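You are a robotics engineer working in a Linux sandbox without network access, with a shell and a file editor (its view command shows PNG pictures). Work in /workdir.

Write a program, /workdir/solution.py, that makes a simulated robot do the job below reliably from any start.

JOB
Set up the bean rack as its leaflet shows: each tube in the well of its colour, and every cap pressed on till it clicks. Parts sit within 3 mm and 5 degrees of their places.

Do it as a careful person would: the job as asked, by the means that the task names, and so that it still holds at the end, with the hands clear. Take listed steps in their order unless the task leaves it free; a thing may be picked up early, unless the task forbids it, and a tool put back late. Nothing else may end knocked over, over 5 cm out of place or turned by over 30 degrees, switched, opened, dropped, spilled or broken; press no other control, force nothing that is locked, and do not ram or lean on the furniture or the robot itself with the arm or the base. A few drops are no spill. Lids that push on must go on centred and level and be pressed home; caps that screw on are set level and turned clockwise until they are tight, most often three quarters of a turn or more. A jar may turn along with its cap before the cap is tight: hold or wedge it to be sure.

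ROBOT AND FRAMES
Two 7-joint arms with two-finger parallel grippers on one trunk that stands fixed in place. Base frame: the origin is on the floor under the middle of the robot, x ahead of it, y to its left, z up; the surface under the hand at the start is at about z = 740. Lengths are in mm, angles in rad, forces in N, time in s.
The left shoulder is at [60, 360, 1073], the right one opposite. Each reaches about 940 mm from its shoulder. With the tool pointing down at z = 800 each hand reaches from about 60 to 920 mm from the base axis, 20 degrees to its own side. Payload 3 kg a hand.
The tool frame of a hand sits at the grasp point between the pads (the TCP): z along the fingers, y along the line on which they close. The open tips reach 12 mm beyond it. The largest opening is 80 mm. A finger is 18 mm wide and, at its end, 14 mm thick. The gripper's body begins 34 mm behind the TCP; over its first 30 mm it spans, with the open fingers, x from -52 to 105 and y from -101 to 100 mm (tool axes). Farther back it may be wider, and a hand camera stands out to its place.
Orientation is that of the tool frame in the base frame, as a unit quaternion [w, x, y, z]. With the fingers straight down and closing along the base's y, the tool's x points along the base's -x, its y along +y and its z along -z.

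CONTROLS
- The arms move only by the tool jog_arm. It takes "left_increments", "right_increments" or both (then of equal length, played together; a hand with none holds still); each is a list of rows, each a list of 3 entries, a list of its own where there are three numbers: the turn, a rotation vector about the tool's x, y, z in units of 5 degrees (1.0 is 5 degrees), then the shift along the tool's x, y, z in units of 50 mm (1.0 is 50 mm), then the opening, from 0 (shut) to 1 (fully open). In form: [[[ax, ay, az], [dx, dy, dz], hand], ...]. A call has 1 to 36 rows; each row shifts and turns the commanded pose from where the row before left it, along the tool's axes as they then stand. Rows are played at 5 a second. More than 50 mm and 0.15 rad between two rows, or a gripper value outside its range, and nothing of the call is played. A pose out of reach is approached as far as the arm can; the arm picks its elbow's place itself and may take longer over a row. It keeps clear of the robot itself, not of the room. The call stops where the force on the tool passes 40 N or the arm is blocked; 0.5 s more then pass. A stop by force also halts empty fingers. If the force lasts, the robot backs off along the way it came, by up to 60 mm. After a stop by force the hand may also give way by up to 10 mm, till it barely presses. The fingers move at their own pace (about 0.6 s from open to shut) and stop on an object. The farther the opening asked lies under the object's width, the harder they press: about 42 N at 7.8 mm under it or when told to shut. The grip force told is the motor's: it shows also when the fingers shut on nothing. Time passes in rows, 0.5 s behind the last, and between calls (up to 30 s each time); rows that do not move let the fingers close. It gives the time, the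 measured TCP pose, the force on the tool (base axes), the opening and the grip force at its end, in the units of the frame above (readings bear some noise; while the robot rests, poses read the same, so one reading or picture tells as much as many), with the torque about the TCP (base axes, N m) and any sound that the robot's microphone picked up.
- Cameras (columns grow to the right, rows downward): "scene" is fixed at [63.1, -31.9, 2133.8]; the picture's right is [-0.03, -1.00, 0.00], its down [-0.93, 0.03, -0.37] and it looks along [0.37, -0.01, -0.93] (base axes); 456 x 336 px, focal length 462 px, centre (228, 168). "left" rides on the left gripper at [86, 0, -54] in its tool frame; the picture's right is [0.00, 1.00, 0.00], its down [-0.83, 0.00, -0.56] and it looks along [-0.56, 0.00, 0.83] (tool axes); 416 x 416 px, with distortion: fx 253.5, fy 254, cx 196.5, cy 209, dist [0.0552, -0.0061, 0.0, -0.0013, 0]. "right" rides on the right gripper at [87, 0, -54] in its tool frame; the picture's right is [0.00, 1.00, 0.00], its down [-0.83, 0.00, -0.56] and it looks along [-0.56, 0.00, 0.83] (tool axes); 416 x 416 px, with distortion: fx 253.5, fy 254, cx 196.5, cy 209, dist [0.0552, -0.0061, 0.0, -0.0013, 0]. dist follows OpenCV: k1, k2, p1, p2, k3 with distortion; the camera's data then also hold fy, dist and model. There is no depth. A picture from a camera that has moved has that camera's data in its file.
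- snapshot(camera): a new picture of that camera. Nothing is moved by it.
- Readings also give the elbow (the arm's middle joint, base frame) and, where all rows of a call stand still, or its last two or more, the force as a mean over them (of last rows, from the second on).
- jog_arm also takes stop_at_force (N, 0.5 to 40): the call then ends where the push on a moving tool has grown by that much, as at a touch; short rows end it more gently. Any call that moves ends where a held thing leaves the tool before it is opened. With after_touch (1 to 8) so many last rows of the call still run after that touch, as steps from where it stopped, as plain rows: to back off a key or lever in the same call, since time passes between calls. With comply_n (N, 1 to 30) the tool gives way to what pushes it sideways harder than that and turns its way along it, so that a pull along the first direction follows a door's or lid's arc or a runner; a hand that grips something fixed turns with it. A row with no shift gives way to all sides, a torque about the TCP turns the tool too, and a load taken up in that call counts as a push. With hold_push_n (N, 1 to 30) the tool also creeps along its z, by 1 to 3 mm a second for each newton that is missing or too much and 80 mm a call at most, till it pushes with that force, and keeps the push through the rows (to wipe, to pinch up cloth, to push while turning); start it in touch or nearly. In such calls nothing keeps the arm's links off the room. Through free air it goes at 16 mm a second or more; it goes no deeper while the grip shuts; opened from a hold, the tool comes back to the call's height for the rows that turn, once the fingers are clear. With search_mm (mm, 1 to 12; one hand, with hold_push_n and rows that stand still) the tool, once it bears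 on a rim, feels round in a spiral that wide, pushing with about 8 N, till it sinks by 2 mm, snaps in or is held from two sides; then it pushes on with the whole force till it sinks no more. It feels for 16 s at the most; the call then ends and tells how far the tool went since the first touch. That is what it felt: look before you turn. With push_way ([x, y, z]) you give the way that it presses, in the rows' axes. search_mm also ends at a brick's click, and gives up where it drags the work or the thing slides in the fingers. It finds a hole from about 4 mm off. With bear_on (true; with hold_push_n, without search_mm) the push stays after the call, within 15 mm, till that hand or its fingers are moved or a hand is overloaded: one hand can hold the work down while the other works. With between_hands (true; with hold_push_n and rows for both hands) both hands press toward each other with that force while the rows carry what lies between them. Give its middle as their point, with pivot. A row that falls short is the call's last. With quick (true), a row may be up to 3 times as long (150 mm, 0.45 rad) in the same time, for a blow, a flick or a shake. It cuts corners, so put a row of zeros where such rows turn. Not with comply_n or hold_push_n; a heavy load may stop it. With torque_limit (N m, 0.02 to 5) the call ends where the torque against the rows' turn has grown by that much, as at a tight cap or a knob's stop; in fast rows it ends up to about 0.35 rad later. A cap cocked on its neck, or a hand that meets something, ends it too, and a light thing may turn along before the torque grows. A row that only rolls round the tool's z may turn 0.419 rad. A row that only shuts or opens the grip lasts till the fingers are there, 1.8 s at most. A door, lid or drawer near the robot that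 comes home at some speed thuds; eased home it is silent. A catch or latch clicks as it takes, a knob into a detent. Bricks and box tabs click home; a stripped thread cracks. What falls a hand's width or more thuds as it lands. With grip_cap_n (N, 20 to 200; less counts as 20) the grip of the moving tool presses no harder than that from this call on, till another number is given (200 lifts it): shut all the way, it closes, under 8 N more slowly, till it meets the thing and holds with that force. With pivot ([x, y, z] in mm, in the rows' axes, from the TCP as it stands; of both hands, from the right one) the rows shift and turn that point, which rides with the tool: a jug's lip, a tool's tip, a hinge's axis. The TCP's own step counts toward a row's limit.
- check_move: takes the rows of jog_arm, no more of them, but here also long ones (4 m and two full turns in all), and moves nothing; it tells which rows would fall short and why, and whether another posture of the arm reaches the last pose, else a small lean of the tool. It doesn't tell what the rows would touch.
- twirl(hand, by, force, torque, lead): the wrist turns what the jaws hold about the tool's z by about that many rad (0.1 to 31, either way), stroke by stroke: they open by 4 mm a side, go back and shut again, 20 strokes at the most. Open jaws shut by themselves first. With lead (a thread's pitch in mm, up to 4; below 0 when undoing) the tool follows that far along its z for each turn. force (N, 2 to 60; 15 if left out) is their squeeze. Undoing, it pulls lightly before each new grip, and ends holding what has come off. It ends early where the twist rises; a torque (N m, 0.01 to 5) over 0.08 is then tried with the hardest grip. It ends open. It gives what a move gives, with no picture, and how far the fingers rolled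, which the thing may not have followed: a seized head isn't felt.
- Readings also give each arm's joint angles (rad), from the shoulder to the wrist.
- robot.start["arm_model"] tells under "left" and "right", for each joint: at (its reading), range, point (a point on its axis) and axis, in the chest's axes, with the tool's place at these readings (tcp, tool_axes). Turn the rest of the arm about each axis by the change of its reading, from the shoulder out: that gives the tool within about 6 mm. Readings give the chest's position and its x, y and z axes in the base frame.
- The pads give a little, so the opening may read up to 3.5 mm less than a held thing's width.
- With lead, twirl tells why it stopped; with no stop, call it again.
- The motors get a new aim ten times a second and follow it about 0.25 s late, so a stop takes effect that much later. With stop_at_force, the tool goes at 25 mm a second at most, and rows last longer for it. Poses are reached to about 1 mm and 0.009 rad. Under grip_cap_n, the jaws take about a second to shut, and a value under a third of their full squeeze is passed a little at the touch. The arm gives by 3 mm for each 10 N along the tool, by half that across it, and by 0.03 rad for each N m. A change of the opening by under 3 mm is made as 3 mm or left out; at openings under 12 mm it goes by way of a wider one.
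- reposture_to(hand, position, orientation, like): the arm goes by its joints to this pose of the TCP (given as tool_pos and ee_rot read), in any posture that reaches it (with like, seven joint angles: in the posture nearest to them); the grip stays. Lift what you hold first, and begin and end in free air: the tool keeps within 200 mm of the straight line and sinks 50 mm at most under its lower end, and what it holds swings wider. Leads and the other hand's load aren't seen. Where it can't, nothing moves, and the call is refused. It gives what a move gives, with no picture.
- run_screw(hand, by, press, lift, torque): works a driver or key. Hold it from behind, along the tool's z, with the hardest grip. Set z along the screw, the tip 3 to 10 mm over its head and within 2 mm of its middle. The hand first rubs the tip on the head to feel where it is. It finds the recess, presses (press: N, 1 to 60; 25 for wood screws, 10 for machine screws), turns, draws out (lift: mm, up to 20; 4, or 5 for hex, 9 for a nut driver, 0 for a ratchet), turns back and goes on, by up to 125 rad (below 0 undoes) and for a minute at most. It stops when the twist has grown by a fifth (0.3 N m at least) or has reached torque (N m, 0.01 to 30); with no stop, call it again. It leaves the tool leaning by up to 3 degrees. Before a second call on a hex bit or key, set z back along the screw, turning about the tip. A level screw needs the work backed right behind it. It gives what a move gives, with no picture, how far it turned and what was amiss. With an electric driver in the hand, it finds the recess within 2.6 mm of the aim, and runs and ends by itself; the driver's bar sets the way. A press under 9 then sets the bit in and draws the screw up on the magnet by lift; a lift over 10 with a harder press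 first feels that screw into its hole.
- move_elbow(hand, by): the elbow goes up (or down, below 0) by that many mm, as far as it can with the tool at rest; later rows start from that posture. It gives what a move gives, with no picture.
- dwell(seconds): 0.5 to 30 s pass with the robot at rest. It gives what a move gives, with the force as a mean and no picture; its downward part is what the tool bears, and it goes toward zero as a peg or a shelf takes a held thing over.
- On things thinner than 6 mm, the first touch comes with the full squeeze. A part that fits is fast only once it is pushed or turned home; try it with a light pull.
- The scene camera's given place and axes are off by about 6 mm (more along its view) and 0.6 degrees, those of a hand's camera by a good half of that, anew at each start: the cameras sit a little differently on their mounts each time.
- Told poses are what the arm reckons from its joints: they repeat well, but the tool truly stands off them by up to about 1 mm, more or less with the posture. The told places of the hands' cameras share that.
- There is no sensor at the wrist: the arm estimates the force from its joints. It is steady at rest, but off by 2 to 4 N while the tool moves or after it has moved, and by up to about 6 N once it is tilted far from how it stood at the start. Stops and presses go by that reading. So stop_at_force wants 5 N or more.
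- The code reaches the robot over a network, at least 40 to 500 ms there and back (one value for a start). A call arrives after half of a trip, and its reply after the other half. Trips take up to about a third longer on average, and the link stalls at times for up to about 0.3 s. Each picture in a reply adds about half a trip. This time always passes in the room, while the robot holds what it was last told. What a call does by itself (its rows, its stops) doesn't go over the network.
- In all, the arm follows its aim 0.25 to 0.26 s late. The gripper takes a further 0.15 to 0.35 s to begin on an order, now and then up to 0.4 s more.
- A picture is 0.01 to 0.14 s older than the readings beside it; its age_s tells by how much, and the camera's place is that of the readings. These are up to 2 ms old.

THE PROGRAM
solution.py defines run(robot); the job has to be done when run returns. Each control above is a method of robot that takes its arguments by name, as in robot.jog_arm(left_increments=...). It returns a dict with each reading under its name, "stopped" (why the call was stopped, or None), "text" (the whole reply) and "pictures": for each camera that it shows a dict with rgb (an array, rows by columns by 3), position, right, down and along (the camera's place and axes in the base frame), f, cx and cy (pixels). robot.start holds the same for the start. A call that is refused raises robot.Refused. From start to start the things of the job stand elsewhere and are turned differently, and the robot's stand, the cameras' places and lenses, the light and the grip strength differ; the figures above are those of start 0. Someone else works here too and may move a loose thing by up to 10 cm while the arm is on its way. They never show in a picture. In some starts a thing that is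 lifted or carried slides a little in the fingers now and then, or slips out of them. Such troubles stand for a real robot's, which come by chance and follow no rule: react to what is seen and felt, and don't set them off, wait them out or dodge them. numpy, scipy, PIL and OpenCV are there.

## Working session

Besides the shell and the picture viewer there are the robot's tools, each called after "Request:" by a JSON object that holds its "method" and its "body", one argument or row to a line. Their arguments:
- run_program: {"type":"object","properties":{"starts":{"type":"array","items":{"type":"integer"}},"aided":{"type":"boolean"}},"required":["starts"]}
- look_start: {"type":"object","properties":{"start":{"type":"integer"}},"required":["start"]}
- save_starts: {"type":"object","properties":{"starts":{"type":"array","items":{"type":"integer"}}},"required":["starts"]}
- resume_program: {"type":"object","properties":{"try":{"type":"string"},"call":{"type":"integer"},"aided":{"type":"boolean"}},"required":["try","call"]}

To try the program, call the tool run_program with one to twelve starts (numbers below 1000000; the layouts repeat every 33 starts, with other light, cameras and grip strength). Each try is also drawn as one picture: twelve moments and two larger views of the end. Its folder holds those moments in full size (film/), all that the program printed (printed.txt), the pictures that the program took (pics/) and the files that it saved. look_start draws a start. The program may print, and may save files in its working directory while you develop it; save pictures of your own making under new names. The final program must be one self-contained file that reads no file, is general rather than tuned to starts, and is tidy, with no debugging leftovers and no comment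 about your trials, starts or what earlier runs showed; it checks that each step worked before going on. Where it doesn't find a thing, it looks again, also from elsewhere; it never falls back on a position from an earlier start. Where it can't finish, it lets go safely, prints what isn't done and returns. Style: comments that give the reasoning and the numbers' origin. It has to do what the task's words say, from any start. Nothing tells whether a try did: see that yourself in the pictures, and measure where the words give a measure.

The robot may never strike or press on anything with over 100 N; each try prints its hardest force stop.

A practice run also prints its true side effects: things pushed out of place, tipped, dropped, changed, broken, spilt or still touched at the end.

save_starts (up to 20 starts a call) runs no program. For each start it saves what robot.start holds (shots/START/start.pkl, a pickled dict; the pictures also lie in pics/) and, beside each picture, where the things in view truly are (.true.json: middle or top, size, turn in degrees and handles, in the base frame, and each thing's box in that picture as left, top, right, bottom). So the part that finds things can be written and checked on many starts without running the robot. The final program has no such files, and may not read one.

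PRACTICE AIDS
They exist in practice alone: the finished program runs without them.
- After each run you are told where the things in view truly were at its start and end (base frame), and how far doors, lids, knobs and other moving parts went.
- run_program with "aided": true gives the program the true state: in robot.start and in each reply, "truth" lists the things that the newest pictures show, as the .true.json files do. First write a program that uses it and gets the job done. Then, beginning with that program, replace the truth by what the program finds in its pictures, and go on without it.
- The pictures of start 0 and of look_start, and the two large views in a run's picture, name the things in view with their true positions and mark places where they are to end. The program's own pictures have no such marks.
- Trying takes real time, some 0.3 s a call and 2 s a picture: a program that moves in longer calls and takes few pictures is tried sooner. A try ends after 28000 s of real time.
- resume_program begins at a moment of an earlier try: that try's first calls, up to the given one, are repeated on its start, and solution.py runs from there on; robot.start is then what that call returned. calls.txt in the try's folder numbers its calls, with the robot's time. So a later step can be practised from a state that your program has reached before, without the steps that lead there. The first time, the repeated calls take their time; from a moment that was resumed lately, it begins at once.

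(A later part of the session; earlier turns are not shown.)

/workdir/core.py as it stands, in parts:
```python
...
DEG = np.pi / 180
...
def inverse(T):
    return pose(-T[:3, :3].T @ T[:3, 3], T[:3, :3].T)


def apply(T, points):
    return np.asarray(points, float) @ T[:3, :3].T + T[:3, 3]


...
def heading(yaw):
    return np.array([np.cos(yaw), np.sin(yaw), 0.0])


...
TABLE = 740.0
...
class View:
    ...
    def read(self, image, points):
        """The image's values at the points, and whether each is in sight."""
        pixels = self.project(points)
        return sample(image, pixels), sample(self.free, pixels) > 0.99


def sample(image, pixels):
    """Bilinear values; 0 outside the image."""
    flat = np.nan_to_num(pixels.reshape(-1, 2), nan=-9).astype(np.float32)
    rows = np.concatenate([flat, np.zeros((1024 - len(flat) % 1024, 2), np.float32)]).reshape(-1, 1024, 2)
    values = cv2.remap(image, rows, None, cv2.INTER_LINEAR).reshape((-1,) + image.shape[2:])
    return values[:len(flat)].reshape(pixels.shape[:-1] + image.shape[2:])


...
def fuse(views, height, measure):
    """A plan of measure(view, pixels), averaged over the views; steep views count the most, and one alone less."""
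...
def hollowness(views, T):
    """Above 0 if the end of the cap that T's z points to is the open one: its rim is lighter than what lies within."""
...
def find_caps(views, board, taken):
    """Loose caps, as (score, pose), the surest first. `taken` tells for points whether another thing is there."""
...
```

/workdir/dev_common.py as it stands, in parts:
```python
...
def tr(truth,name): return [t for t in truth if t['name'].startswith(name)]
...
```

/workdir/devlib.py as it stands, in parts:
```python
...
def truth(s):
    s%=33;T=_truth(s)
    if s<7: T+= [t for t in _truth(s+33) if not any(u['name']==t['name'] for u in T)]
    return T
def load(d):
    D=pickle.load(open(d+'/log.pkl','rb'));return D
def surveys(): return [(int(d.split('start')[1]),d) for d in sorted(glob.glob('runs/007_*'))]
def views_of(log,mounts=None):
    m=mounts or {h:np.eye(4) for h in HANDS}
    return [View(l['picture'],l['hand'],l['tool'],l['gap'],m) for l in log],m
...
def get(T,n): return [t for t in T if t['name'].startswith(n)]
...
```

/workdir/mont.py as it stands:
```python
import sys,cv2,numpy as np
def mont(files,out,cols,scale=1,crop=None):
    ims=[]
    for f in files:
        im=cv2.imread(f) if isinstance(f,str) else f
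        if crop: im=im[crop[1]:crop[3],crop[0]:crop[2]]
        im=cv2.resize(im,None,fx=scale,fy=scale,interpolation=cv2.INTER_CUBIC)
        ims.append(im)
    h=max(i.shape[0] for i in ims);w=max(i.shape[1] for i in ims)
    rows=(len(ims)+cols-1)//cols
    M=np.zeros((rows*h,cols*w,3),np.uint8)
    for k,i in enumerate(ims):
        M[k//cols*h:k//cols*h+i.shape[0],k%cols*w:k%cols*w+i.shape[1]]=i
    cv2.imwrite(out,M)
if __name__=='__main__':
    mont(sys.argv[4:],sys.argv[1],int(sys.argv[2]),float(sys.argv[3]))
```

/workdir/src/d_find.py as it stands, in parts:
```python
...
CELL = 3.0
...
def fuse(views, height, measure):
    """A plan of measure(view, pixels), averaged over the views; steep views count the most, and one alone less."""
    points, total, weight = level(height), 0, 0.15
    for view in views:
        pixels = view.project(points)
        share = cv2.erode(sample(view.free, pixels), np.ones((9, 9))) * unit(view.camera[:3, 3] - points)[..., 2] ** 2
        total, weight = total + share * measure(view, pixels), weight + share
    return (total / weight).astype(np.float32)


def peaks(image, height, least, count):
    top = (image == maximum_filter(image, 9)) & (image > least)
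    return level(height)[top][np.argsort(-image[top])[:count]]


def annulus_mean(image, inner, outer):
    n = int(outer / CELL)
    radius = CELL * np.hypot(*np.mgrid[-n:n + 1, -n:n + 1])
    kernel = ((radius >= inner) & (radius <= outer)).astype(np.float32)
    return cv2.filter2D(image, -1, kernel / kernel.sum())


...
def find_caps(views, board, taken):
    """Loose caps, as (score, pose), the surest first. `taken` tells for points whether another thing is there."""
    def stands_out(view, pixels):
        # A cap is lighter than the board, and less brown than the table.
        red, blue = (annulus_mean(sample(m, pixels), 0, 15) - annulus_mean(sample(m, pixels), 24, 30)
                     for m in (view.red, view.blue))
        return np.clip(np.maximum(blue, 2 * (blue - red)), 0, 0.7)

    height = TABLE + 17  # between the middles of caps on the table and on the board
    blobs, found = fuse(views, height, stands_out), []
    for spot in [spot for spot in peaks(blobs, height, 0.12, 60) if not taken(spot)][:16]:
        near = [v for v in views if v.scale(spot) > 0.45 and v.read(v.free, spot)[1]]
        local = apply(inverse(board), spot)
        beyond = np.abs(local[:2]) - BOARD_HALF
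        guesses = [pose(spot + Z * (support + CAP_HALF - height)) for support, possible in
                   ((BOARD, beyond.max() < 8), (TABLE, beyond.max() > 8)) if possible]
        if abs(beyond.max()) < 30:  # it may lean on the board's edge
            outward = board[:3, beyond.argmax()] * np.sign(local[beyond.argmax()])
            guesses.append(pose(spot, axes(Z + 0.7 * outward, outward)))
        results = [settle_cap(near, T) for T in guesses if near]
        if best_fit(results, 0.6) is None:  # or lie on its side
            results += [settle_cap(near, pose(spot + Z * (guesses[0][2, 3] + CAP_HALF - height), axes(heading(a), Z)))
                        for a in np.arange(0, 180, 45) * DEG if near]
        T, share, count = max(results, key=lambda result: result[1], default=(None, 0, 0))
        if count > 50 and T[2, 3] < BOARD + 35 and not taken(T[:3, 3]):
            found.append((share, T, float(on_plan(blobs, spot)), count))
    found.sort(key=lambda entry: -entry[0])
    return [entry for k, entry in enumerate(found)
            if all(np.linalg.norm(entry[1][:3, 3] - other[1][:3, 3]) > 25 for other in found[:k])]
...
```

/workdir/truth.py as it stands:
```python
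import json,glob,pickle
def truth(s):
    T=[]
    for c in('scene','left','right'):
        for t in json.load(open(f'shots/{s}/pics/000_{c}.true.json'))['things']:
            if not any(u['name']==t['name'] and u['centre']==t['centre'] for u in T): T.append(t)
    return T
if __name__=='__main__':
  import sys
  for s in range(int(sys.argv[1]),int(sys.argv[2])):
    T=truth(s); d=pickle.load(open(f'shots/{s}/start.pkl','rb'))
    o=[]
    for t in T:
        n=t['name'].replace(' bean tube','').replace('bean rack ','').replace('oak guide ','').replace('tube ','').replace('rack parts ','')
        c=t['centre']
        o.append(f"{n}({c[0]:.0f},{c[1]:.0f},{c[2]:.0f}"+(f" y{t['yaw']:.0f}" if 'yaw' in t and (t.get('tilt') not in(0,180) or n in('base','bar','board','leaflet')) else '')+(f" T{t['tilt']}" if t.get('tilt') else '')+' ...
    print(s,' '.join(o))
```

View /workdir/start0/pics/000_scene.png

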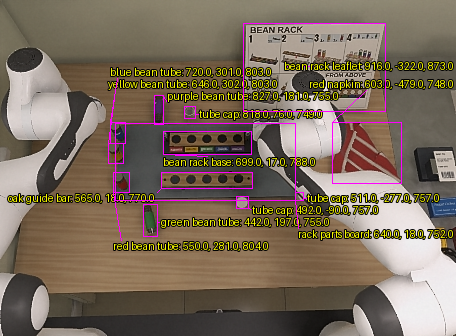

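```bash
cd /workdir && cat > t5.py <<'E'
from devlib import *
from multiprocessing import Pool
CAL=pickle.load(open('data/cal.pkl','rb'))
def one(sd):
    s,d=sd;c=CAL[s];T=truth(s);V,m=views_of(load(d)['log'],c['m']);t0=time.time()
    def taken(p):
        for P,h in ((c['base'],(150,50)),(c['bar'],(150,30))):
            if (np.abs(apply(inverse(P),p)[:2])<h).all(): return True
        for P in c['tubes'].values():
            l=apply(inverse(P),p)
            if np.hypot(*l[:2])<22 and abs(l[2])<56: return True
        l=apply(inverse(c['leaflet']),p)
        return abs(l[0])<215 and l[1]>-5
    F=find_caps(V,c['board'],taken);o=f'{s} {time.time()-t0:.1f}s'
    caps=get(T,'tube cap')
    for sh,P,blob,n in F:
        t=min(caps,key=lambda t:np.linalg.norm(P[:3,3]-t['centre']));e=P[:3,3]-t['centre']
        o+=f"\n   sh{sh:.2f} b{blob:.2f} n{n} "+(f"err{e} tilt {np.degrees(np.arccos(P[2,2])):.0f}/{t.get('tilt',0)} hol{hollowness(V,P):.2f}" if np.linalg.norm(e)<15 else f'FALSE {P[:3,3]}')
    for t in caps:
        if not any(np.linalg.norm(P[:3,3]-t['centre'])<15 for _,P,_,_ in F): o+=f"\n   MISSED {t['centre']} {t.get('tilt')}"
    return o
if __name__=='__main__':
    cv2.setNumThreads(1)
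    for r in Pool(2).map(one,surveys()): print(r)
E
OMP_NUM_THREADS=1 python3 t5.py
```

```text
34 3.4s
   sh0.98 b0.57 n395 err[ 0.8 -0.7 -2.6] tilt 35/37 hol-0.10
   sh0.97 b0.58 n318 err[ 0.3 -0.5 -2. ] tilt 1/0 hol-0.10
   sh0.95 b0.55 n292 err[ 0.3 -0.5 -2.1] tilt 1/0 hol-0.09
   sh0.46 b0.55 n98 FALSE [ 534.3 -461.2  746.4]
   sh0.45 b0.60 n562 FALSE [751.5  10.8 754.8]
   sh0.39 b0.56 n178 FALSE [ 571.1 -409.9  755.8]
   sh0.38 b0.56 n120 FALSE [ 227.1 -236.9  726.1]
   sh0.30 b0.56 n494 FALSE [525.8 -75.9 762.1]
   sh0.29 b0.56 n95 FALSE [263.5 176.1 753. ]
   sh0.29 b0.56 n507 FALSE [529.  -19.  759.2]
   sh0.29 b0.56 n544 FALSE [ 526.3 -115.9  757.6]
   sh0.25 b0.55 n99 FALSE [512.3 456.5 757.5]
   sh0.25 b0.65 n159 FALSE [431.2 299.4 747.4]
   sh0.21 b0.64 n152 FALSE [405.8 290.7 754.7]
   sh0.16 b0.66 n151 FALSE [ 430.1 -306.8  761.4]
   MISSED [698.0, -184.0, 765.0] 0
   MISSED [685.0, -255.0, 765.0] 0
35 2.7s
   sh0.99 b0.60 n455 err[-0.2  0.8 -1.5] tilt 34/35 hol-0.09
   sh0.96 b0.58 n293 err[ 0.2 -0.  -1.3] tilt 2/0 hol-0.08
   sh0.95 b0.59 n476 err[ 0.3  0.3 -1.3] tilt 1/0 hol-0.08
   sh0.95 b0.59 n262 err[ 0.6  0.1 -1.3] tilt 2/0 hol-0.09
   sh0.39 b0.56 n117 FALSE [ 222.6 -236.2  722.4]
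   sh0.38 b0.58 n391 FALSE [821.6  50.8 756.7]
   sh0.37 b0.57 n175 FALSE [ 572.3 -410.8  755.9]
   sh0.36 b0.56 n59 FALSE [ 256.1 -209.   779.7]
   sh0.34 b0.57 n506 FALSE [ 525.3 -111.9  766.1]
   sh0.33 b0.56 n168 FALSE [278.2 157.1 759.9]
   sh0.30 b0.57 n467 FALSE [526.8 -80.4 756.3]
   sh0.26 b0.64 n58 FALSE [405.4 310.3 760.2]
   sh0.21 b0.65 n126 FALSE [413.7 318.5 724.9]
   sh0.14 b0.57 n91 FALSE [266.8 187.4 754.5]
   sh0.10 b0.66 n140 FALSE [ 430.  -316.6  739.4]
   MISSED [660.0, -81.0, 765.0] 0
36 2.6s
   sh0.53 b0.56 n51 FALSE [ 606.4 -464.8  790.4]
   sh0.50 b0.64 n149 FALSE [ 637.3 -442.9  774.6]
   sh0.48 b0.57 n100 FALSE [265.8 201.4 750.4]
   sh0.46 b0.60 n297 FALSE [ 620.4 -318.5  745.1]
   sh0.43 b0.59 n176 FALSE [816.7 374.6 773.7]
   sh0.39 b0.56 n93 FALSE [ 228.5 -248.9  744.2]
   sh0.33 b0.63 n84 FALSE [407.3 285.6 778.1]
   sh0.33 b0.57 n95 FALSE [ 537.5 -441.4  776.3]
   sh0.32 b0.55 n631 FALSE [578.4 133.8 751.2]
   sh0.25 b0.63 n93 FALSE [377.5 293.1 754.4]
   sh0.19 b0.65 n128 FALSE [414.7 310.1 740.1]
   sh0.19 b0.55 n97 FALSE [499.6 471.1 747.7]
   sh0.10 b0.61 n166 FALSE [ 425.  -312.3  740.7]
   MISSED [743.0, -146.0, 765.0] 0
   MISSED [582.0, -155.0, 765.0] 0
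   MISSED [496.0, 17.0, 749.0] 180
   MISSED [660.0, -115.0, 765.0] 0
   MISSED [593.0, -82.0, 765.0] 0
38 3.7s
   sh0.41 b0.58 n450 FALSE [524.9  -9.5 764.3]
   sh0.40 b0.57 n83 FALSE [ 535.6 -438.   768.1]
   sh0.38 b0.57 n465 FALSE [524.1  18.4 764.8]
   sh0.36 b0.58 n473 FALSE [527.2 -70.  764.2]
   sh0.30 b0.57 n543 FALSE [ 530.1 -130.6  759.9]
   sh0.26 b0.56 n98 FALSE [ 235.2 -232.6  737.9]
   sh0.25 b0.56 n95 FALSE [503.7 470.7 764.4]
   sh0.23 b0.55 n106 FALSE [278.8 160.7 758.6]
   sh0.17 b0.63 n102 FALSE [415.5 300.2 756.5]
   sh0.16 b0.57 n57 FALSE [257.  203.6 743.5]
   sh0.09 b0.63 n121 FALSE [ 430.3 -326.7  746.4]
   sh0.07 b0.65 n133 FALSE [425.5 322.6 730.8]
   MISSED [688.0, -391.0, 749.0] 180
   MISSED [723.0, -178.0, 765.0] 0
   MISSED [711.0, -60.0, 765.0] 0
   MISSED [552.0, -310.0, 765.0] 0
   MISSED [456.0, -253.0, 749.0] 180
41 3.9s
   sh0.91 b0.57 n223 err[ 0.6 -0.9 -1.4] tilt 2/0 hol-0.09
   sh0.87 b0.55 n219 err[ 0.8 -1.5 -2. ] tilt 2/0 hol-0.10
   sh0.47 b0.57 n103 FALSE [ 534.6 -455.1  748.8]
   sh0.41 b0.55 n498 FALSE [ 527.8 -152.2  763.2]
   sh0.39 b0.56 n467 FALSE [523.9   8.8 766.3]
   sh0.38 b0.55 n514 FALSE [524.9 -39.9 766.1]
   sh0.32 b0.59 n516 FALSE [750.8 -72.7 759.1]
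   sh0.31 b0.54 n504 FALSE [526.7 -83.1 760.6]
   sh0.28 b0.56 n60 FALSE [ 239.  -207.8  741.4]
   sh0.26 b0.56 n90 FALSE [ 236.5 -238.7  736. ]
   sh0.19 b0.57 n77 FALSE [207.5 184.8 701.8]
   sh0.12 b0.60 n164 FALSE [ 435.2 -308.5  751.6]
   sh0.05 b0.55 n92 FALSE [519.5 474.6 764.6]
   sh0.04 b0.62 n80 FALSE [401.2 293.1 767.5]
   sh0.00 b0.60 n99 FALSE [429. 304. 749.]
   MISSED [553.0, -354.0, 765.0] 0
   MISSED [735.0, -176.0, 765.0] 0
   MISSED [659.0, -209.0, 765.0] 0
42 4.5s
   sh0.96 b0.63 n295 err[ 0.8  0.3 -2.4] tilt 35/33 hol-0.08
   sh0.94 b0.64 n330 err[ 1.4  0.5 -2.7] tilt 36/37 hol-0.09
   sh0.40 b0.56 n524 FALSE [525.3  41.  764.6]
   sh0.39 b0.58 n236 FALSE [845.9 246.5 746.9]
   sh0.37 b0.56 n508 FALSE [525.2 -21.  765.5]
   sh0.36 b0.56 n223 FALSE [ 576.  -362.2  758.6]
   sh0.34 b0.58 n571 FALSE [525.1 132.9 758.5]
   sh0.33 b0.58 n511 FALSE [525.3  74.4 760.1]
   sh0.33 b0.57 n119 FALSE [281.2 191.9 760. ]
   sh0.30 b0.64 n141 FALSE [407.7 290.6 757.2]
   sh0.30 b0.60 n278 FALSE [835.8 312.2 749.3]
   sh0.29 b0.56 n504 FALSE [526.1 -64.8 759.6]
   sh0.29 b0.64 n550 FALSE [652.5 102.  772.2]
   sh0.29 b0.56 n447 FALSE [527.3 168.8 767.5]
   sh0.14 b0.66 n201 FALSE [ 423.9 -304.6  748.1]
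   MISSED [729.0, -221.0, 765.0] 0
   MISSED [663.0, -188.0, 765.0] 0
   MISSED [547.0, -147.0, 765.0] 0
45 3.4s
   sh0.94 b0.66 n351 err[ 0.2  0.7 -2.4] tilt 34/30 hol-0.09
   sh0.94 b0.62 n571 err[ 0.2  0.4 -1.8] tilt 36/37 hol-0.11
   sh0.88 b0.59 n295 err[ 0.5  0.3 -1.1] tilt 173/180 hol-0.34
   sh0.56 b0.57 n91 FALSE [ 240.1 -244.3  754.7]
   sh0.40 b0.57 n178 FALSE [281.2 120.  750.2]
   sh0.35 b0.60 n155 FALSE [ 695.2 -467.6  753.4]
   sh0.35 b0.57 n113 FALSE [264.7 184.1 735.2]
   sh0.34 b0.56 n627 FALSE [629.5  98.4 753.1]
   sh0.31 b0.58 n577 FALSE [629.1 125.2 751.5]
   sh0.21 b0.60 n165 FALSE [ 427.8 -316.6  745.9]
   sh0.13 b0.64 n119 FALSE [408.3 284.2 754.1]
   sh0.08 b0.65 n132 FALSE [431.4 305.9 755.2]
   MISSED [800.0, -161.0, 765.0] 0
   MISSED [725.0, -116.0, 765.0] 0
46 3.4s
   sh0.96 b0.63 n506 err[ 0.7 -0.4 -1.6] tilt 37/38 hol-0.11
   sh0.91 b0.58 n347 err[-0.2  0.6 -0.7] tilt 2/0 hol-0.10
   sh0.47 b0.58 n103 FALSE [ 535.9 -452.3  753. ]
   sh0.38 b0.58 n503 FALSE [531.8 -15.1 765.4]
   sh0.36 b0.57 n502 FALSE [532.2  34.  766. ]
   sh0.34 b0.56 n546 FALSE [ 533.  -108.3  756.7]
   sh0.32 b0.65 n104 FALSE [416.  303.6 755.4]
   sh0.26 b0.55 n558 FALSE [719.1 -22.3 775.5]
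   sh0.26 b0.56 n346 FALSE [537.  223.6 758.3]
   sh0.25 b0.57 n110 FALSE [275.6 181.  754.1]
   sh0.24 b0.56 n63 FALSE [ 260.2 -205.3  786.2]
   sh0.24 b0.56 n97 FALSE [ 238.1 -231.4  742.5]
   sh0.19 b0.60 n97 FALSE [365.4 295.9 752.5]
   sh0.17 b0.61 n77 FALSE [512.2 491.6 752.9]
   sh0.17 b0.64 n157 FALSE [ 432.8 -310.7  755.4]
   MISSED [525.0, -318.0, 765.0] 0
   MISSED [736.0, -333.0, 765.0] 0
   MISSED [711.0, -273.0, 765.0] 0
48 2.3s
   sh0.93 b0.60 n397 err[-0.4 -0.8 -1.3] tilt 32/33 hol-0.08
   sh0.91 b0.59 n501 err[-0.3 -0.9 -1.8] tilt 1/0 hol-0.09
   sh0.53 b0.59 n88 FALSE [ 582.7 -470.7  762.4]
   sh0.44 b0.57 n95 FALSE [ 529.1 -439.4  752.7]
   sh0.41 b0.60 n171 FALSE [ 597.7 -440.1  741.7]
   sh0.37 b0.62 n320 FALSE [ 573.2 -313.4  762.7]
   sh0.36 b0.63 n96 FALSE [375.2 301.8 742.1]
   sh0.36 b0.61 n404 FALSE [709.6 225.  770.1]
   sh0.35 b0.59 n171 FALSE [267.6 149.4 749.3]
   sh0.31 b0.59 n98 FALSE [ 265.4 -239.   755.9]
   sh0.30 b0.58 n109 FALSE [268.3 240.  760.3]
   sh0.28 b0.58 n174 FALSE [266.9 -33.4 746.1]
   sh0.24 b0.57 n170 FALSE [255.  -77.9 747.8]
   sh0.21 b0.65 n135 FALSE [416.2 301.2 753.1]
   sh0.13 b0.60 n157 FALSE [ 446.7 -297.6  786. ]
   MISSED [678.0, -125.0, 765.0] 0
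   MISSED [465.0, -33.0, 749.0] 180
   MISSED [616.0, -83.0, 765.0] 0
49 2.5s
   sh0.89 b0.61 n472 err[-0.3 -0.3 -1.8] tilt 35/36 hol-0.09
   sh0.86 b0.62 n174 err[-0.9  0.4 -0.9] tilt 36/37 hol-0.09
   sh0.43 b0.58 n107 FALSE [ 534.2 -449.8  751.4]
   sh0.35 b0.57 n228 FALSE [ 747.3 -320.   765.9]
   sh0.30 b0.55 n171 FALSE [257.5 -33.5 739.8]
   sh0.30 b0.56 n461 FALSE [527.2  30.2 749.6]
   sh0.30 b0.56 n83 FALSE [ 231.7 -240.6  762.4]
   sh0.27 b0.56 n503 FALSE [ 527.3 -158.   758.4]
   sh0.27 b0.56 n114 FALSE [244.9 252.9 730.5]
   sh0.26 b0.54 n109 FALSE [ 265.4 -257.5  757.8]
   sh0.25 b0.57 n105 FALSE [255.  184.5 742.4]
   sh0.19 b0.65 n108 FALSE [414.2 305.9 755.7]
   sh0.11 b0.66 n158 FALSE [ 425.3 -318.2  754. ]
   sh0.09 b0.55 n89 FALSE [515.1 470.3 766.9]
   MISSED [623.0, -240.0, 765.0] 0
   MISSED [711.0, -309.0, 765.0] 0
   MISSED [527.0, -241.0, 765.0] 0
53 2.2s
   sh0.93 b0.56 n231 err[0.9 1.  2.4] tilt 177/180 hol-0.28
   sh0.81 b0.66 n236 err[0.2 0.6 1.5] tilt 172/178 hol-0.25
   sh0.59 b0.55 n51 FALSE [ 503.5 -439.1  743.3]
   sh0.43 b0.55 n169 FALSE [ 702.6 -481.   738.7]
   sh0.40 b0.56 n105 FALSE [ 542.2 -454.6  743.5]
   sh0.38 b0.58 n176 FALSE [ 571.7 -407.5  758.1]
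   sh0.35 b0.54 n355 FALSE [750.1 271.7 760.1]
   sh0.33 b0.56 n176 FALSE [250.  -96.6 736. ]
   sh0.33 b0.55 n168 FALSE [257.3 -58.7 741.5]
   sh0.32 b0.59 n519 FALSE [668.3  98.  771.6]
   sh0.27 b0.58 n92 FALSE [262.  203.2 751.4]
   sh0.25 b0.56 n88 FALSE [ 243.5 -232.4  759.5]
   sh0.24 b0.64 n157 FALSE [ 430.3 -306.7  753.5]
   sh0.18 b0.64 n112 FALSE [407.1 279.5 769.9]
   sh0.17 b0.55 n103 FALSE [505.5 467.  740.6]
   sh0.14 b0.65 n146 FALSE [424.1 295.7 759.7]
   MISSED [690.0, -262.0, 765.0] 0
   MISSED [629.0, -179.0, 765.0] 0
   MISSED [621.0, -43.0, 765.0] 0
59 2.4s
   sh0.92 b0.57 n290 err[-0.4  0.4  0.8] tilt 175/180 hol-0.45
   sh0.87 b0.55 n273 err[-0.2  0.1  0.6] tilt 176/180 hol-0.29
   sh0.43 b0.55 n177 FALSE [ 704.3 -434.4  734.5]
   sh0.37 b0.57 n231 FALSE [ 580.5 -367.1  746.8]
   sh0.33 b0.61 n540 FALSE [652.9 102.8 770.3]
   sh0.31 b0.56 n83 FALSE [ 251.1 -232.9  756.3]
   sh0.30 b0.56 n558 FALSE [525.8 122.2 759.5]
   sh0.29 b0.57 n110 FALSE [507.2 451.3 761.1]
   sh0.28 b0.56 n180 FALSE [270.2 143.5 751.1]
   sh0.28 b0.57 n105 FALSE [264.7 243.7 752.6]
   sh0.25 b0.56 n60 FALSE [ 242.8 -208.2  760.5]
   sh0.22 b0.64 n143 FALSE [ 430.3 -314.5  755.9]
   sh0.17 b0.64 n129 FALSE [433.9 303.6 780.3]
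   sh0.17 b0.64 n115 FALSE [400.8 296.6 747.9]
   MISSED [783.0, 117.0, 758.0] 36
   MISSED [542.0, -220.0, 765.0] 0
   MISSED [663.0, -145.0, 765.0] 0
```

```bash
cd /workdir && python3 - <<'E'
import re
s=open('src/d_find.py').read()
a=s.index('    def stands_out(view, pixels):');b=s.index('    height = TABLE + 17')
s=s[:a]+'''    def stands_out(view, pixels):
        # A cap is lighter than the board and less brown than the table, to nearly all sides.
        maps = np.dstack([annulus_mean(sample(m, pixels), 0, 9) for m in (view.red, view.blue)])
        steps = [np.round(heading(a)[:2] * 33 / CELL).astype(int) for a in np.arange(8) * 45 * DEG]
        red, blue = np.moveaxis([maps - np.roll(maps, step, (0, 1)) for step in steps], 3, 0)
        return np.clip(np.sort(np.maximum(blue, 2 * (blue - red)), 0)[1:4].mean(0), 0, 1)

'''+s[b:]
s=s.replace("cv2.erode(sample(view.free, pixels), np.ones((9, 9)))","cv2.erode(sample(view.free, pixels), np.ones((15, 15)))")
open('src/d_find.py','w').write(s)
s=open('t5.py').read()
a=s.index("    for sh,P");b=s.index("    for t in caps")
s=s[:a]+'''    tr=[];fa=[]
    for sh,P,blob,n in F:
        t=min(caps,key=lambda t:np.linalg.norm(P[:3,3]-t['centre']));e=P[:3,3]-t['centre']
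        if np.linalg.norm(e)<15: tr.append(f"{sh:.2f}/{blob:.2f}/e{np.hypot(*e[:2]):.1f},{e[2]:.1f},{np.degrees(np.arccos(P[2,2]))-t.get('tilt',0):.0f}/h{hollowness(V,P):.2f}")
        else: fa.append((sh,blob))
    o+=' '+' '.join(tr)+(f" false {len(fa)} sh{max(f[0] for f in fa):.2f} b{max(f[1] for f in fa):.2f}" if fa else '')
'''+s[b:]
open('t5.py','w').write(s)
E
OMP_NUM_THREADS=1 python3 t5.py
```

```text
34 4.1s 0.98/0.59/e1.1,-2.6,-2/h-0.10 0.97/0.57/e0.6,-2.1,1/h-0.10 0.95/0.57/e0.6,-2.1,1/h-0.09 false 9 sh0.49 b0.71
   MISSED [698.0, -184.0, 765.0] 0
   MISSED [685.0, -255.0, 765.0] 0
35 2.8s 0.99/0.61/e0.9,-1.5,-1/h-0.09 0.96/0.61/e0.2,-1.3,2/h-0.08 0.95/0.56/e0.4,-1.3,1/h-0.08 0.95/0.60/e0.5,-1.4,1/h-0.09 false 8 sh0.49 b0.72
   MISSED [660.0, -81.0, 765.0] 0
36 4.6s 0.92/0.56/e1.3,-2.2,1/h-0.09 false 10 sh0.49 b0.91
   MISSED [743.0, -146.0, 765.0] 0
   MISSED [496.0, 17.0, 749.0] 180
   MISSED [660.0, -115.0, 765.0] 0
   MISSED [593.0, -82.0, 765.0] 0
38 3.0s 0.91/0.48/e1.1,-1.1,1/h-0.09 0.87/0.60/e0.4,-0.9,2/h-0.13 0.83/0.53/e0.6,2.1,-49/h-0.00 0.81/0.43/e0.6,-0.7,1/h-0.12 0.78/0.53/e1.2,-1.6,-7/h-0.23 false 8 sh0.47 b0.63
41 4.2s 0.93/0.55/e1.0,-1.6,1/h-0.09 0.91/0.53/e1.3,-1.5,1/h-0.09 0.87/0.59/e1.7,-2.0,2/h-0.10 false 9 sh0.50 b0.61
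   MISSED [735.0, -176.0, 765.0] 0
   MISSED [659.0, -209.0, 765.0] 0
42 3.3s 0.97/0.59/e1.2,-2.1,1/h-0.10 0.96/0.59/e0.9,-2.4,2/h-0.08 0.93/0.58/e1.4,-3.0,-1/h-0.09 false 9 sh0.53 b0.73
   MISSED [663.0, -188.0, 765.0] 0
   MISSED [547.0, -147.0, 765.0] 0
45 3.9s 0.94/0.58/e0.7,-2.4,4/h-0.09 0.94/0.66/e0.4,-1.8,-1/h-0.11 0.88/0.62/e0.5,-1.1,-7/h-0.34 false 7 sh0.54 b0.74
   MISSED [800.0, -161.0, 765.0] 0
   MISSED [725.0, -116.0, 765.0] 0
46 2.9s 0.96/0.81/e0.8,-1.6,-1/h-0.11 0.94/0.58/e1.3,-1.5,3/h-0.13 0.91/0.56/e0.6,-0.7,2/h-0.10 0.85/0.58/e0.5,-0.9,3/h-0.09 false 7 sh0.45 b0.63
   MISSED [711.0, -273.0, 765.0] 0
48 3.4s 0.93/0.64/e0.9,-1.3,-1/h-0.08 0.91/0.54/e0.9,-1.8,1/h-0.09 false 10 sh0.41 b0.85
   MISSED [678.0, -125.0, 765.0] 0
   MISSED [465.0, -33.0, 749.0] 180
   MISSED [616.0, -83.0, 765.0] 0
49 3.0s 0.97/0.53/e0.5,-1.9,2/h-0.10 0.89/0.63/e0.4,-1.8,-1/h-0.09 0.88/0.52/e0.6,-1.7,1/h-0.09 0.86/0.55/e0.6,-1.6,1/h-0.09 0.84/0.53/e1.0,-0.9,-1/h-0.09 false 7 sh0.45 b0.57
53 3.6s 0.92/0.58/e1.4,2.4,-3/h-0.28 0.92/0.52/e1.0,-0.7,2/h-0.12 0.89/0.61/e0.9,1.6,-4/h-0.28 false 8 sh0.42 b0.75
   MISSED [629.0, -179.0, 765.0] 0
   MISSED [621.0, -43.0, 765.0] 0
59 3.0s 0.91/0.58/e0.6,0.8,-6/h-0.45 0.90/0.55/e0.7,-2.0,1/h-0.10 0.88/0.55/e0.8,-0.6,1/h-0.11 0.88/0.59/e0.2,0.6,-4/h-0.28 false 9 sh0.43 b0.75
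   MISSED [663.0, -145.0, 765.0] 0
```

```bash
cd /workdir && cat > t6.py <<'E'
from devlib import *
from mont import mont
CAL=pickle.load(open('data/cal.pkl','rb'))
def stands_out(view, pixels):
        maps = np.dstack([annulus_mean(sample(m, pixels), 0, 9) for m in (view.red, view.blue)])
        steps = [np.round(heading(a)[:2] * 33 / CELL).astype(int) for a in np.arange(8) * 45 * DEG]
        red, blue = np.moveaxis([maps - np.roll(maps, step, (0, 1)) for step in steps], 3, 0)
        return np.clip(np.sort(np.maximum(blue, 2 * (blue - red)), 0)[1:4].mean(0), 0, 1)
ims=[]
for s,d in [x for x in surveys() if x[0] in (36,48)]:
    V,m=views_of(load(d)['log'],CAL[s]['m'])
    b=fuse(V,757,stands_out)
    rgb=np.dstack([fuse(V,757,lambda v,p:sample(v.rgb[...,k].copy(),p)) for k in (2,1,0)])
    ims+=[np.ascontiguousarray(i[::-1,::-1].transpose(1,0,2)).clip(0,255).astype(np.uint8) for i in (rgb*1.3,np.dstack([b]*3)*255)]
mont(ims,'v/a.png',2,1.5)
E
python3 t6.py
```

```text
(no output)
```

View /workdir/v/a.png

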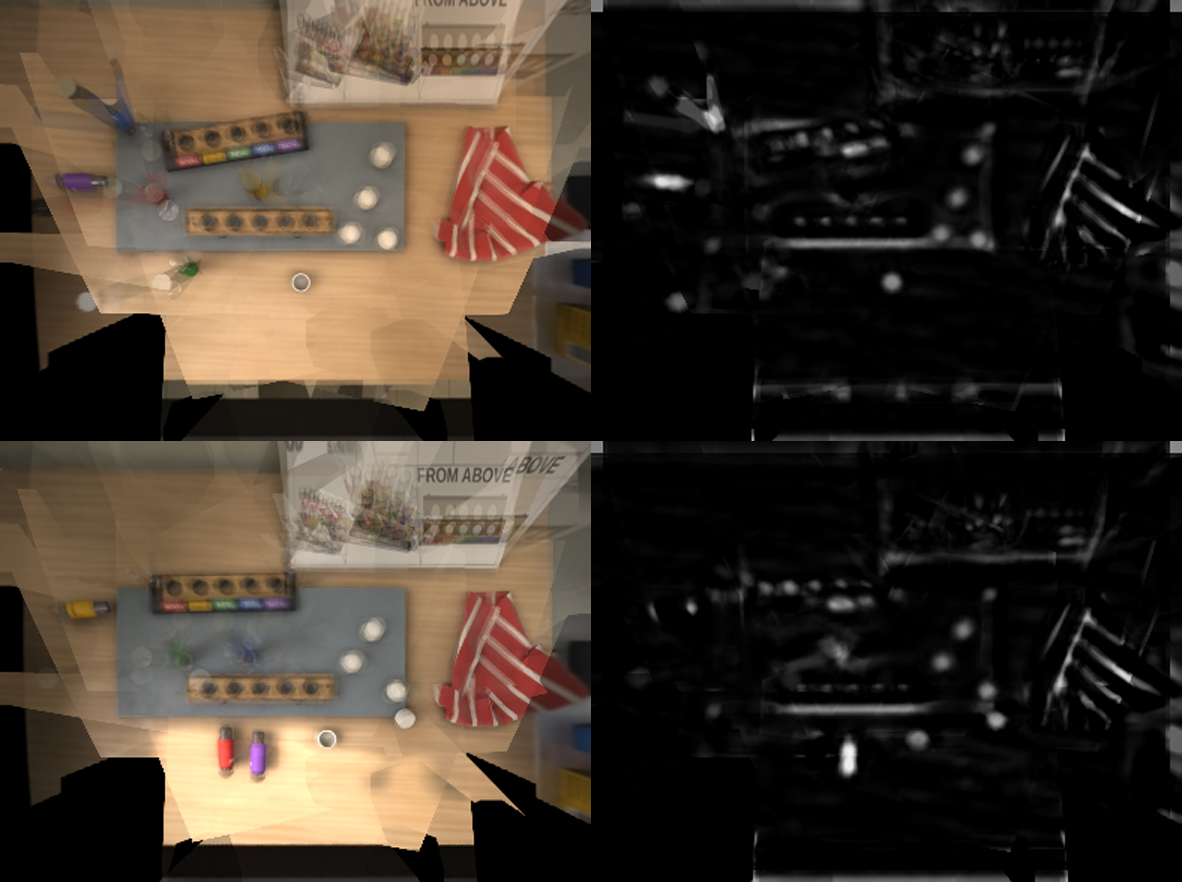

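```bash
cd /workdir && python3 - <<'E'
s=open('src/d_find.py').read()
a=s.index('    def stands_out(view, pixels):');b=s.index('    for spot in [spot for spot in peaks(blobs')
s=s[:a]+'''    def around(image, radius, count):
        steps = [np.round(heading(a)[:2] * radius / CELL).astype(int) for a in np.arange(count) * 2 * np.pi / count]
        return np.array([np.roll(image, step, (0, 1)) for step in steps])

    def stands_out(view, pixels):
        # A cap is lighter than the board and less brown than the table, to nearly all sides.
        maps = [annulus_mean(sample(m, pixels), 0, 9) for m in (view.red, view.blue)]
        red, blue = (m - around(m, 33, 8) for m in maps)
        return np.clip(np.sort(np.maximum(blue, 2 * (blue - red)), 0)[1:4].mean(0), 0, 0.6)

    height = TABLE + 20  # between the tops of caps on the table and the middles of those on the board
    blobs, found = fuse(views, height, stands_out), []
    # A cap fills a disc; a stripe does not, and goes on to both sides.
    blobs = np.sort(around(blobs, 7, 8), 0)[1] - 0.7 * np.minimum(*np.split(around(blobs, 26, 24), 2)).max(0)
    blobs = annulus_mean(blobs, 0, 5)
'''+s[b:]
s=s.replace("peaks(blobs, height, 0.12, 60)","peaks(blobs, height, 0.05, 60)")
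open('src/d_find.py','w').write(s)
E
OMP_NUM_THREADS=1 python3 t5.py
```

```text
34 1.8s 0.98/0.45/e1.1,-2.6,-2/h-0.10 0.97/0.42/e0.6,-2.0,1/h-0.10 0.95/0.37/e1.0,-1.9,3/h-0.11 0.95/0.39/e0.6,-2.1,1/h-0.09 0.94/0.35/e0.8,-2.0,2/h-0.11 false 4 sh0.45 b0.29
35 1.4s 0.99/0.48/e0.9,-1.5,-1/h-0.09 0.96/0.44/e0.2,-1.3,2/h-0.08 0.95/0.43/e0.4,-1.4,1/h-0.08 0.95/0.47/e0.5,-1.4,1/h-0.09 0.94/0.36/e0.5,-1.0,1/h-0.09 false 5 sh0.61 b0.19
36 1.5s 0.95/0.35/e1.6,-2.0,1/h-0.11 0.94/0.34/e1.4,-1.9,1/h-0.10 0.92/0.37/e1.4,-2.3,1/h-0.09 0.91/0.45/e1.5,0.5,-3/h-0.38 0.89/0.35/e1.4,-1.9,1/h-0.10 false 4 sh0.46 b0.25
38 1.8s 0.90/0.32/e1.1,-1.1,1/h-0.09 0.89/0.42/e0.5,1.8,-5/h-0.04 0.87/0.36/e0.4,-1.0,2/h-0.13 0.81/0.32/e0.6,-0.7,1/h-0.12 0.77/0.44/e1.2,-1.6,-7/h-0.23 false 5 sh0.43 b0.27
41 3.0s 0.93/0.37/e0.8,-1.0,2/h-0.09 0.92/0.34/e0.8,-1.2,2/h-0.10 0.91/0.37/e1.3,-1.5,1/h-0.09 0.88/0.44/e1.7,-1.9,2/h-0.10 0.54/0.38/e5.8,4.9,35/h-0.12 false 9 sh0.53 b0.21
42 2.1s 0.96/0.39/e1.2,-2.1,1/h-0.10 0.96/0.48/e0.9,-2.4,2/h-0.08 0.95/0.39/e1.1,-2.4,2/h-0.09 0.94/0.49/e1.4,-2.7,-1/h-0.09 0.86/0.42/e0.6,-2.2,1/h-0.09 false 7 sh0.57 b0.27
45 1.7s 0.96/0.39/e0.7,-2.4,1/h-0.12 0.95/0.27/e0.9,-2.4,2/h-0.11 0.94/0.39/e0.7,-2.4,4/h-0.09 0.94/0.50/e0.4,-1.8,-1/h-0.11 0.88/0.49/e0.6,-1.1,-7/h-0.34 false 7 sh0.53 b0.28
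46 1.4s 0.96/0.52/e0.8,-1.6,-1/h-0.11 0.94/0.41/e1.3,-1.5,3/h-0.13 0.91/0.41/e0.6,-0.7,2/h-0.10 0.88/0.32/e0.5,-1.2,4/h-0.12 0.84/0.40/e0.5,-0.9,3/h-0.09 false 5 sh0.55 b0.27
48 1.4s 0.96/0.37/e0.6,-1.5,1/h-0.09 0.93/0.50/e0.9,-1.3,-1/h-0.08 0.93/0.37/e0.7,-1.6,1/h-0.09 0.91/0.39/e0.9,-1.8,1/h-0.09 0.87/0.37/e1.2,0.1,-3/h-0.44 false 3 sh0.36 b0.23
49 1.6s 0.97/0.37/e0.5,-1.8,2/h-0.10 0.89/0.47/e0.4,-1.8,-1/h-0.09 0.88/0.40/e0.6,-1.7,1/h-0.09 0.87/0.42/e1.0,-0.8,-1/h-0.09 0.86/0.39/e0.6,-1.6,1/h-0.09 false 4 sh0.43 b0.25
53 2.2s 0.93/0.48/e1.4,2.4,-3/h-0.28 0.92/0.37/e1.0,-0.7,2/h-0.12 0.90/0.33/e0.9,-0.6,1/h-0.11 0.89/0.48/e0.9,1.6,-4/h-0.28 0.87/0.31/e1.0,-0.5,1/h-0.11 false 6 sh0.44 b0.27
59 1.7s 0.91/0.35/e0.3,-1.6,1/h-0.10 0.91/0.48/e0.6,0.8,-6/h-0.45 0.90/0.46/e0.3,0.6,-4/h-0.28 0.90/0.40/e0.7,-2.0,1/h-0.10 0.88/0.44/e0.8,-0.7,1/h-0.11 false 7 sh0.43 b0.23
```

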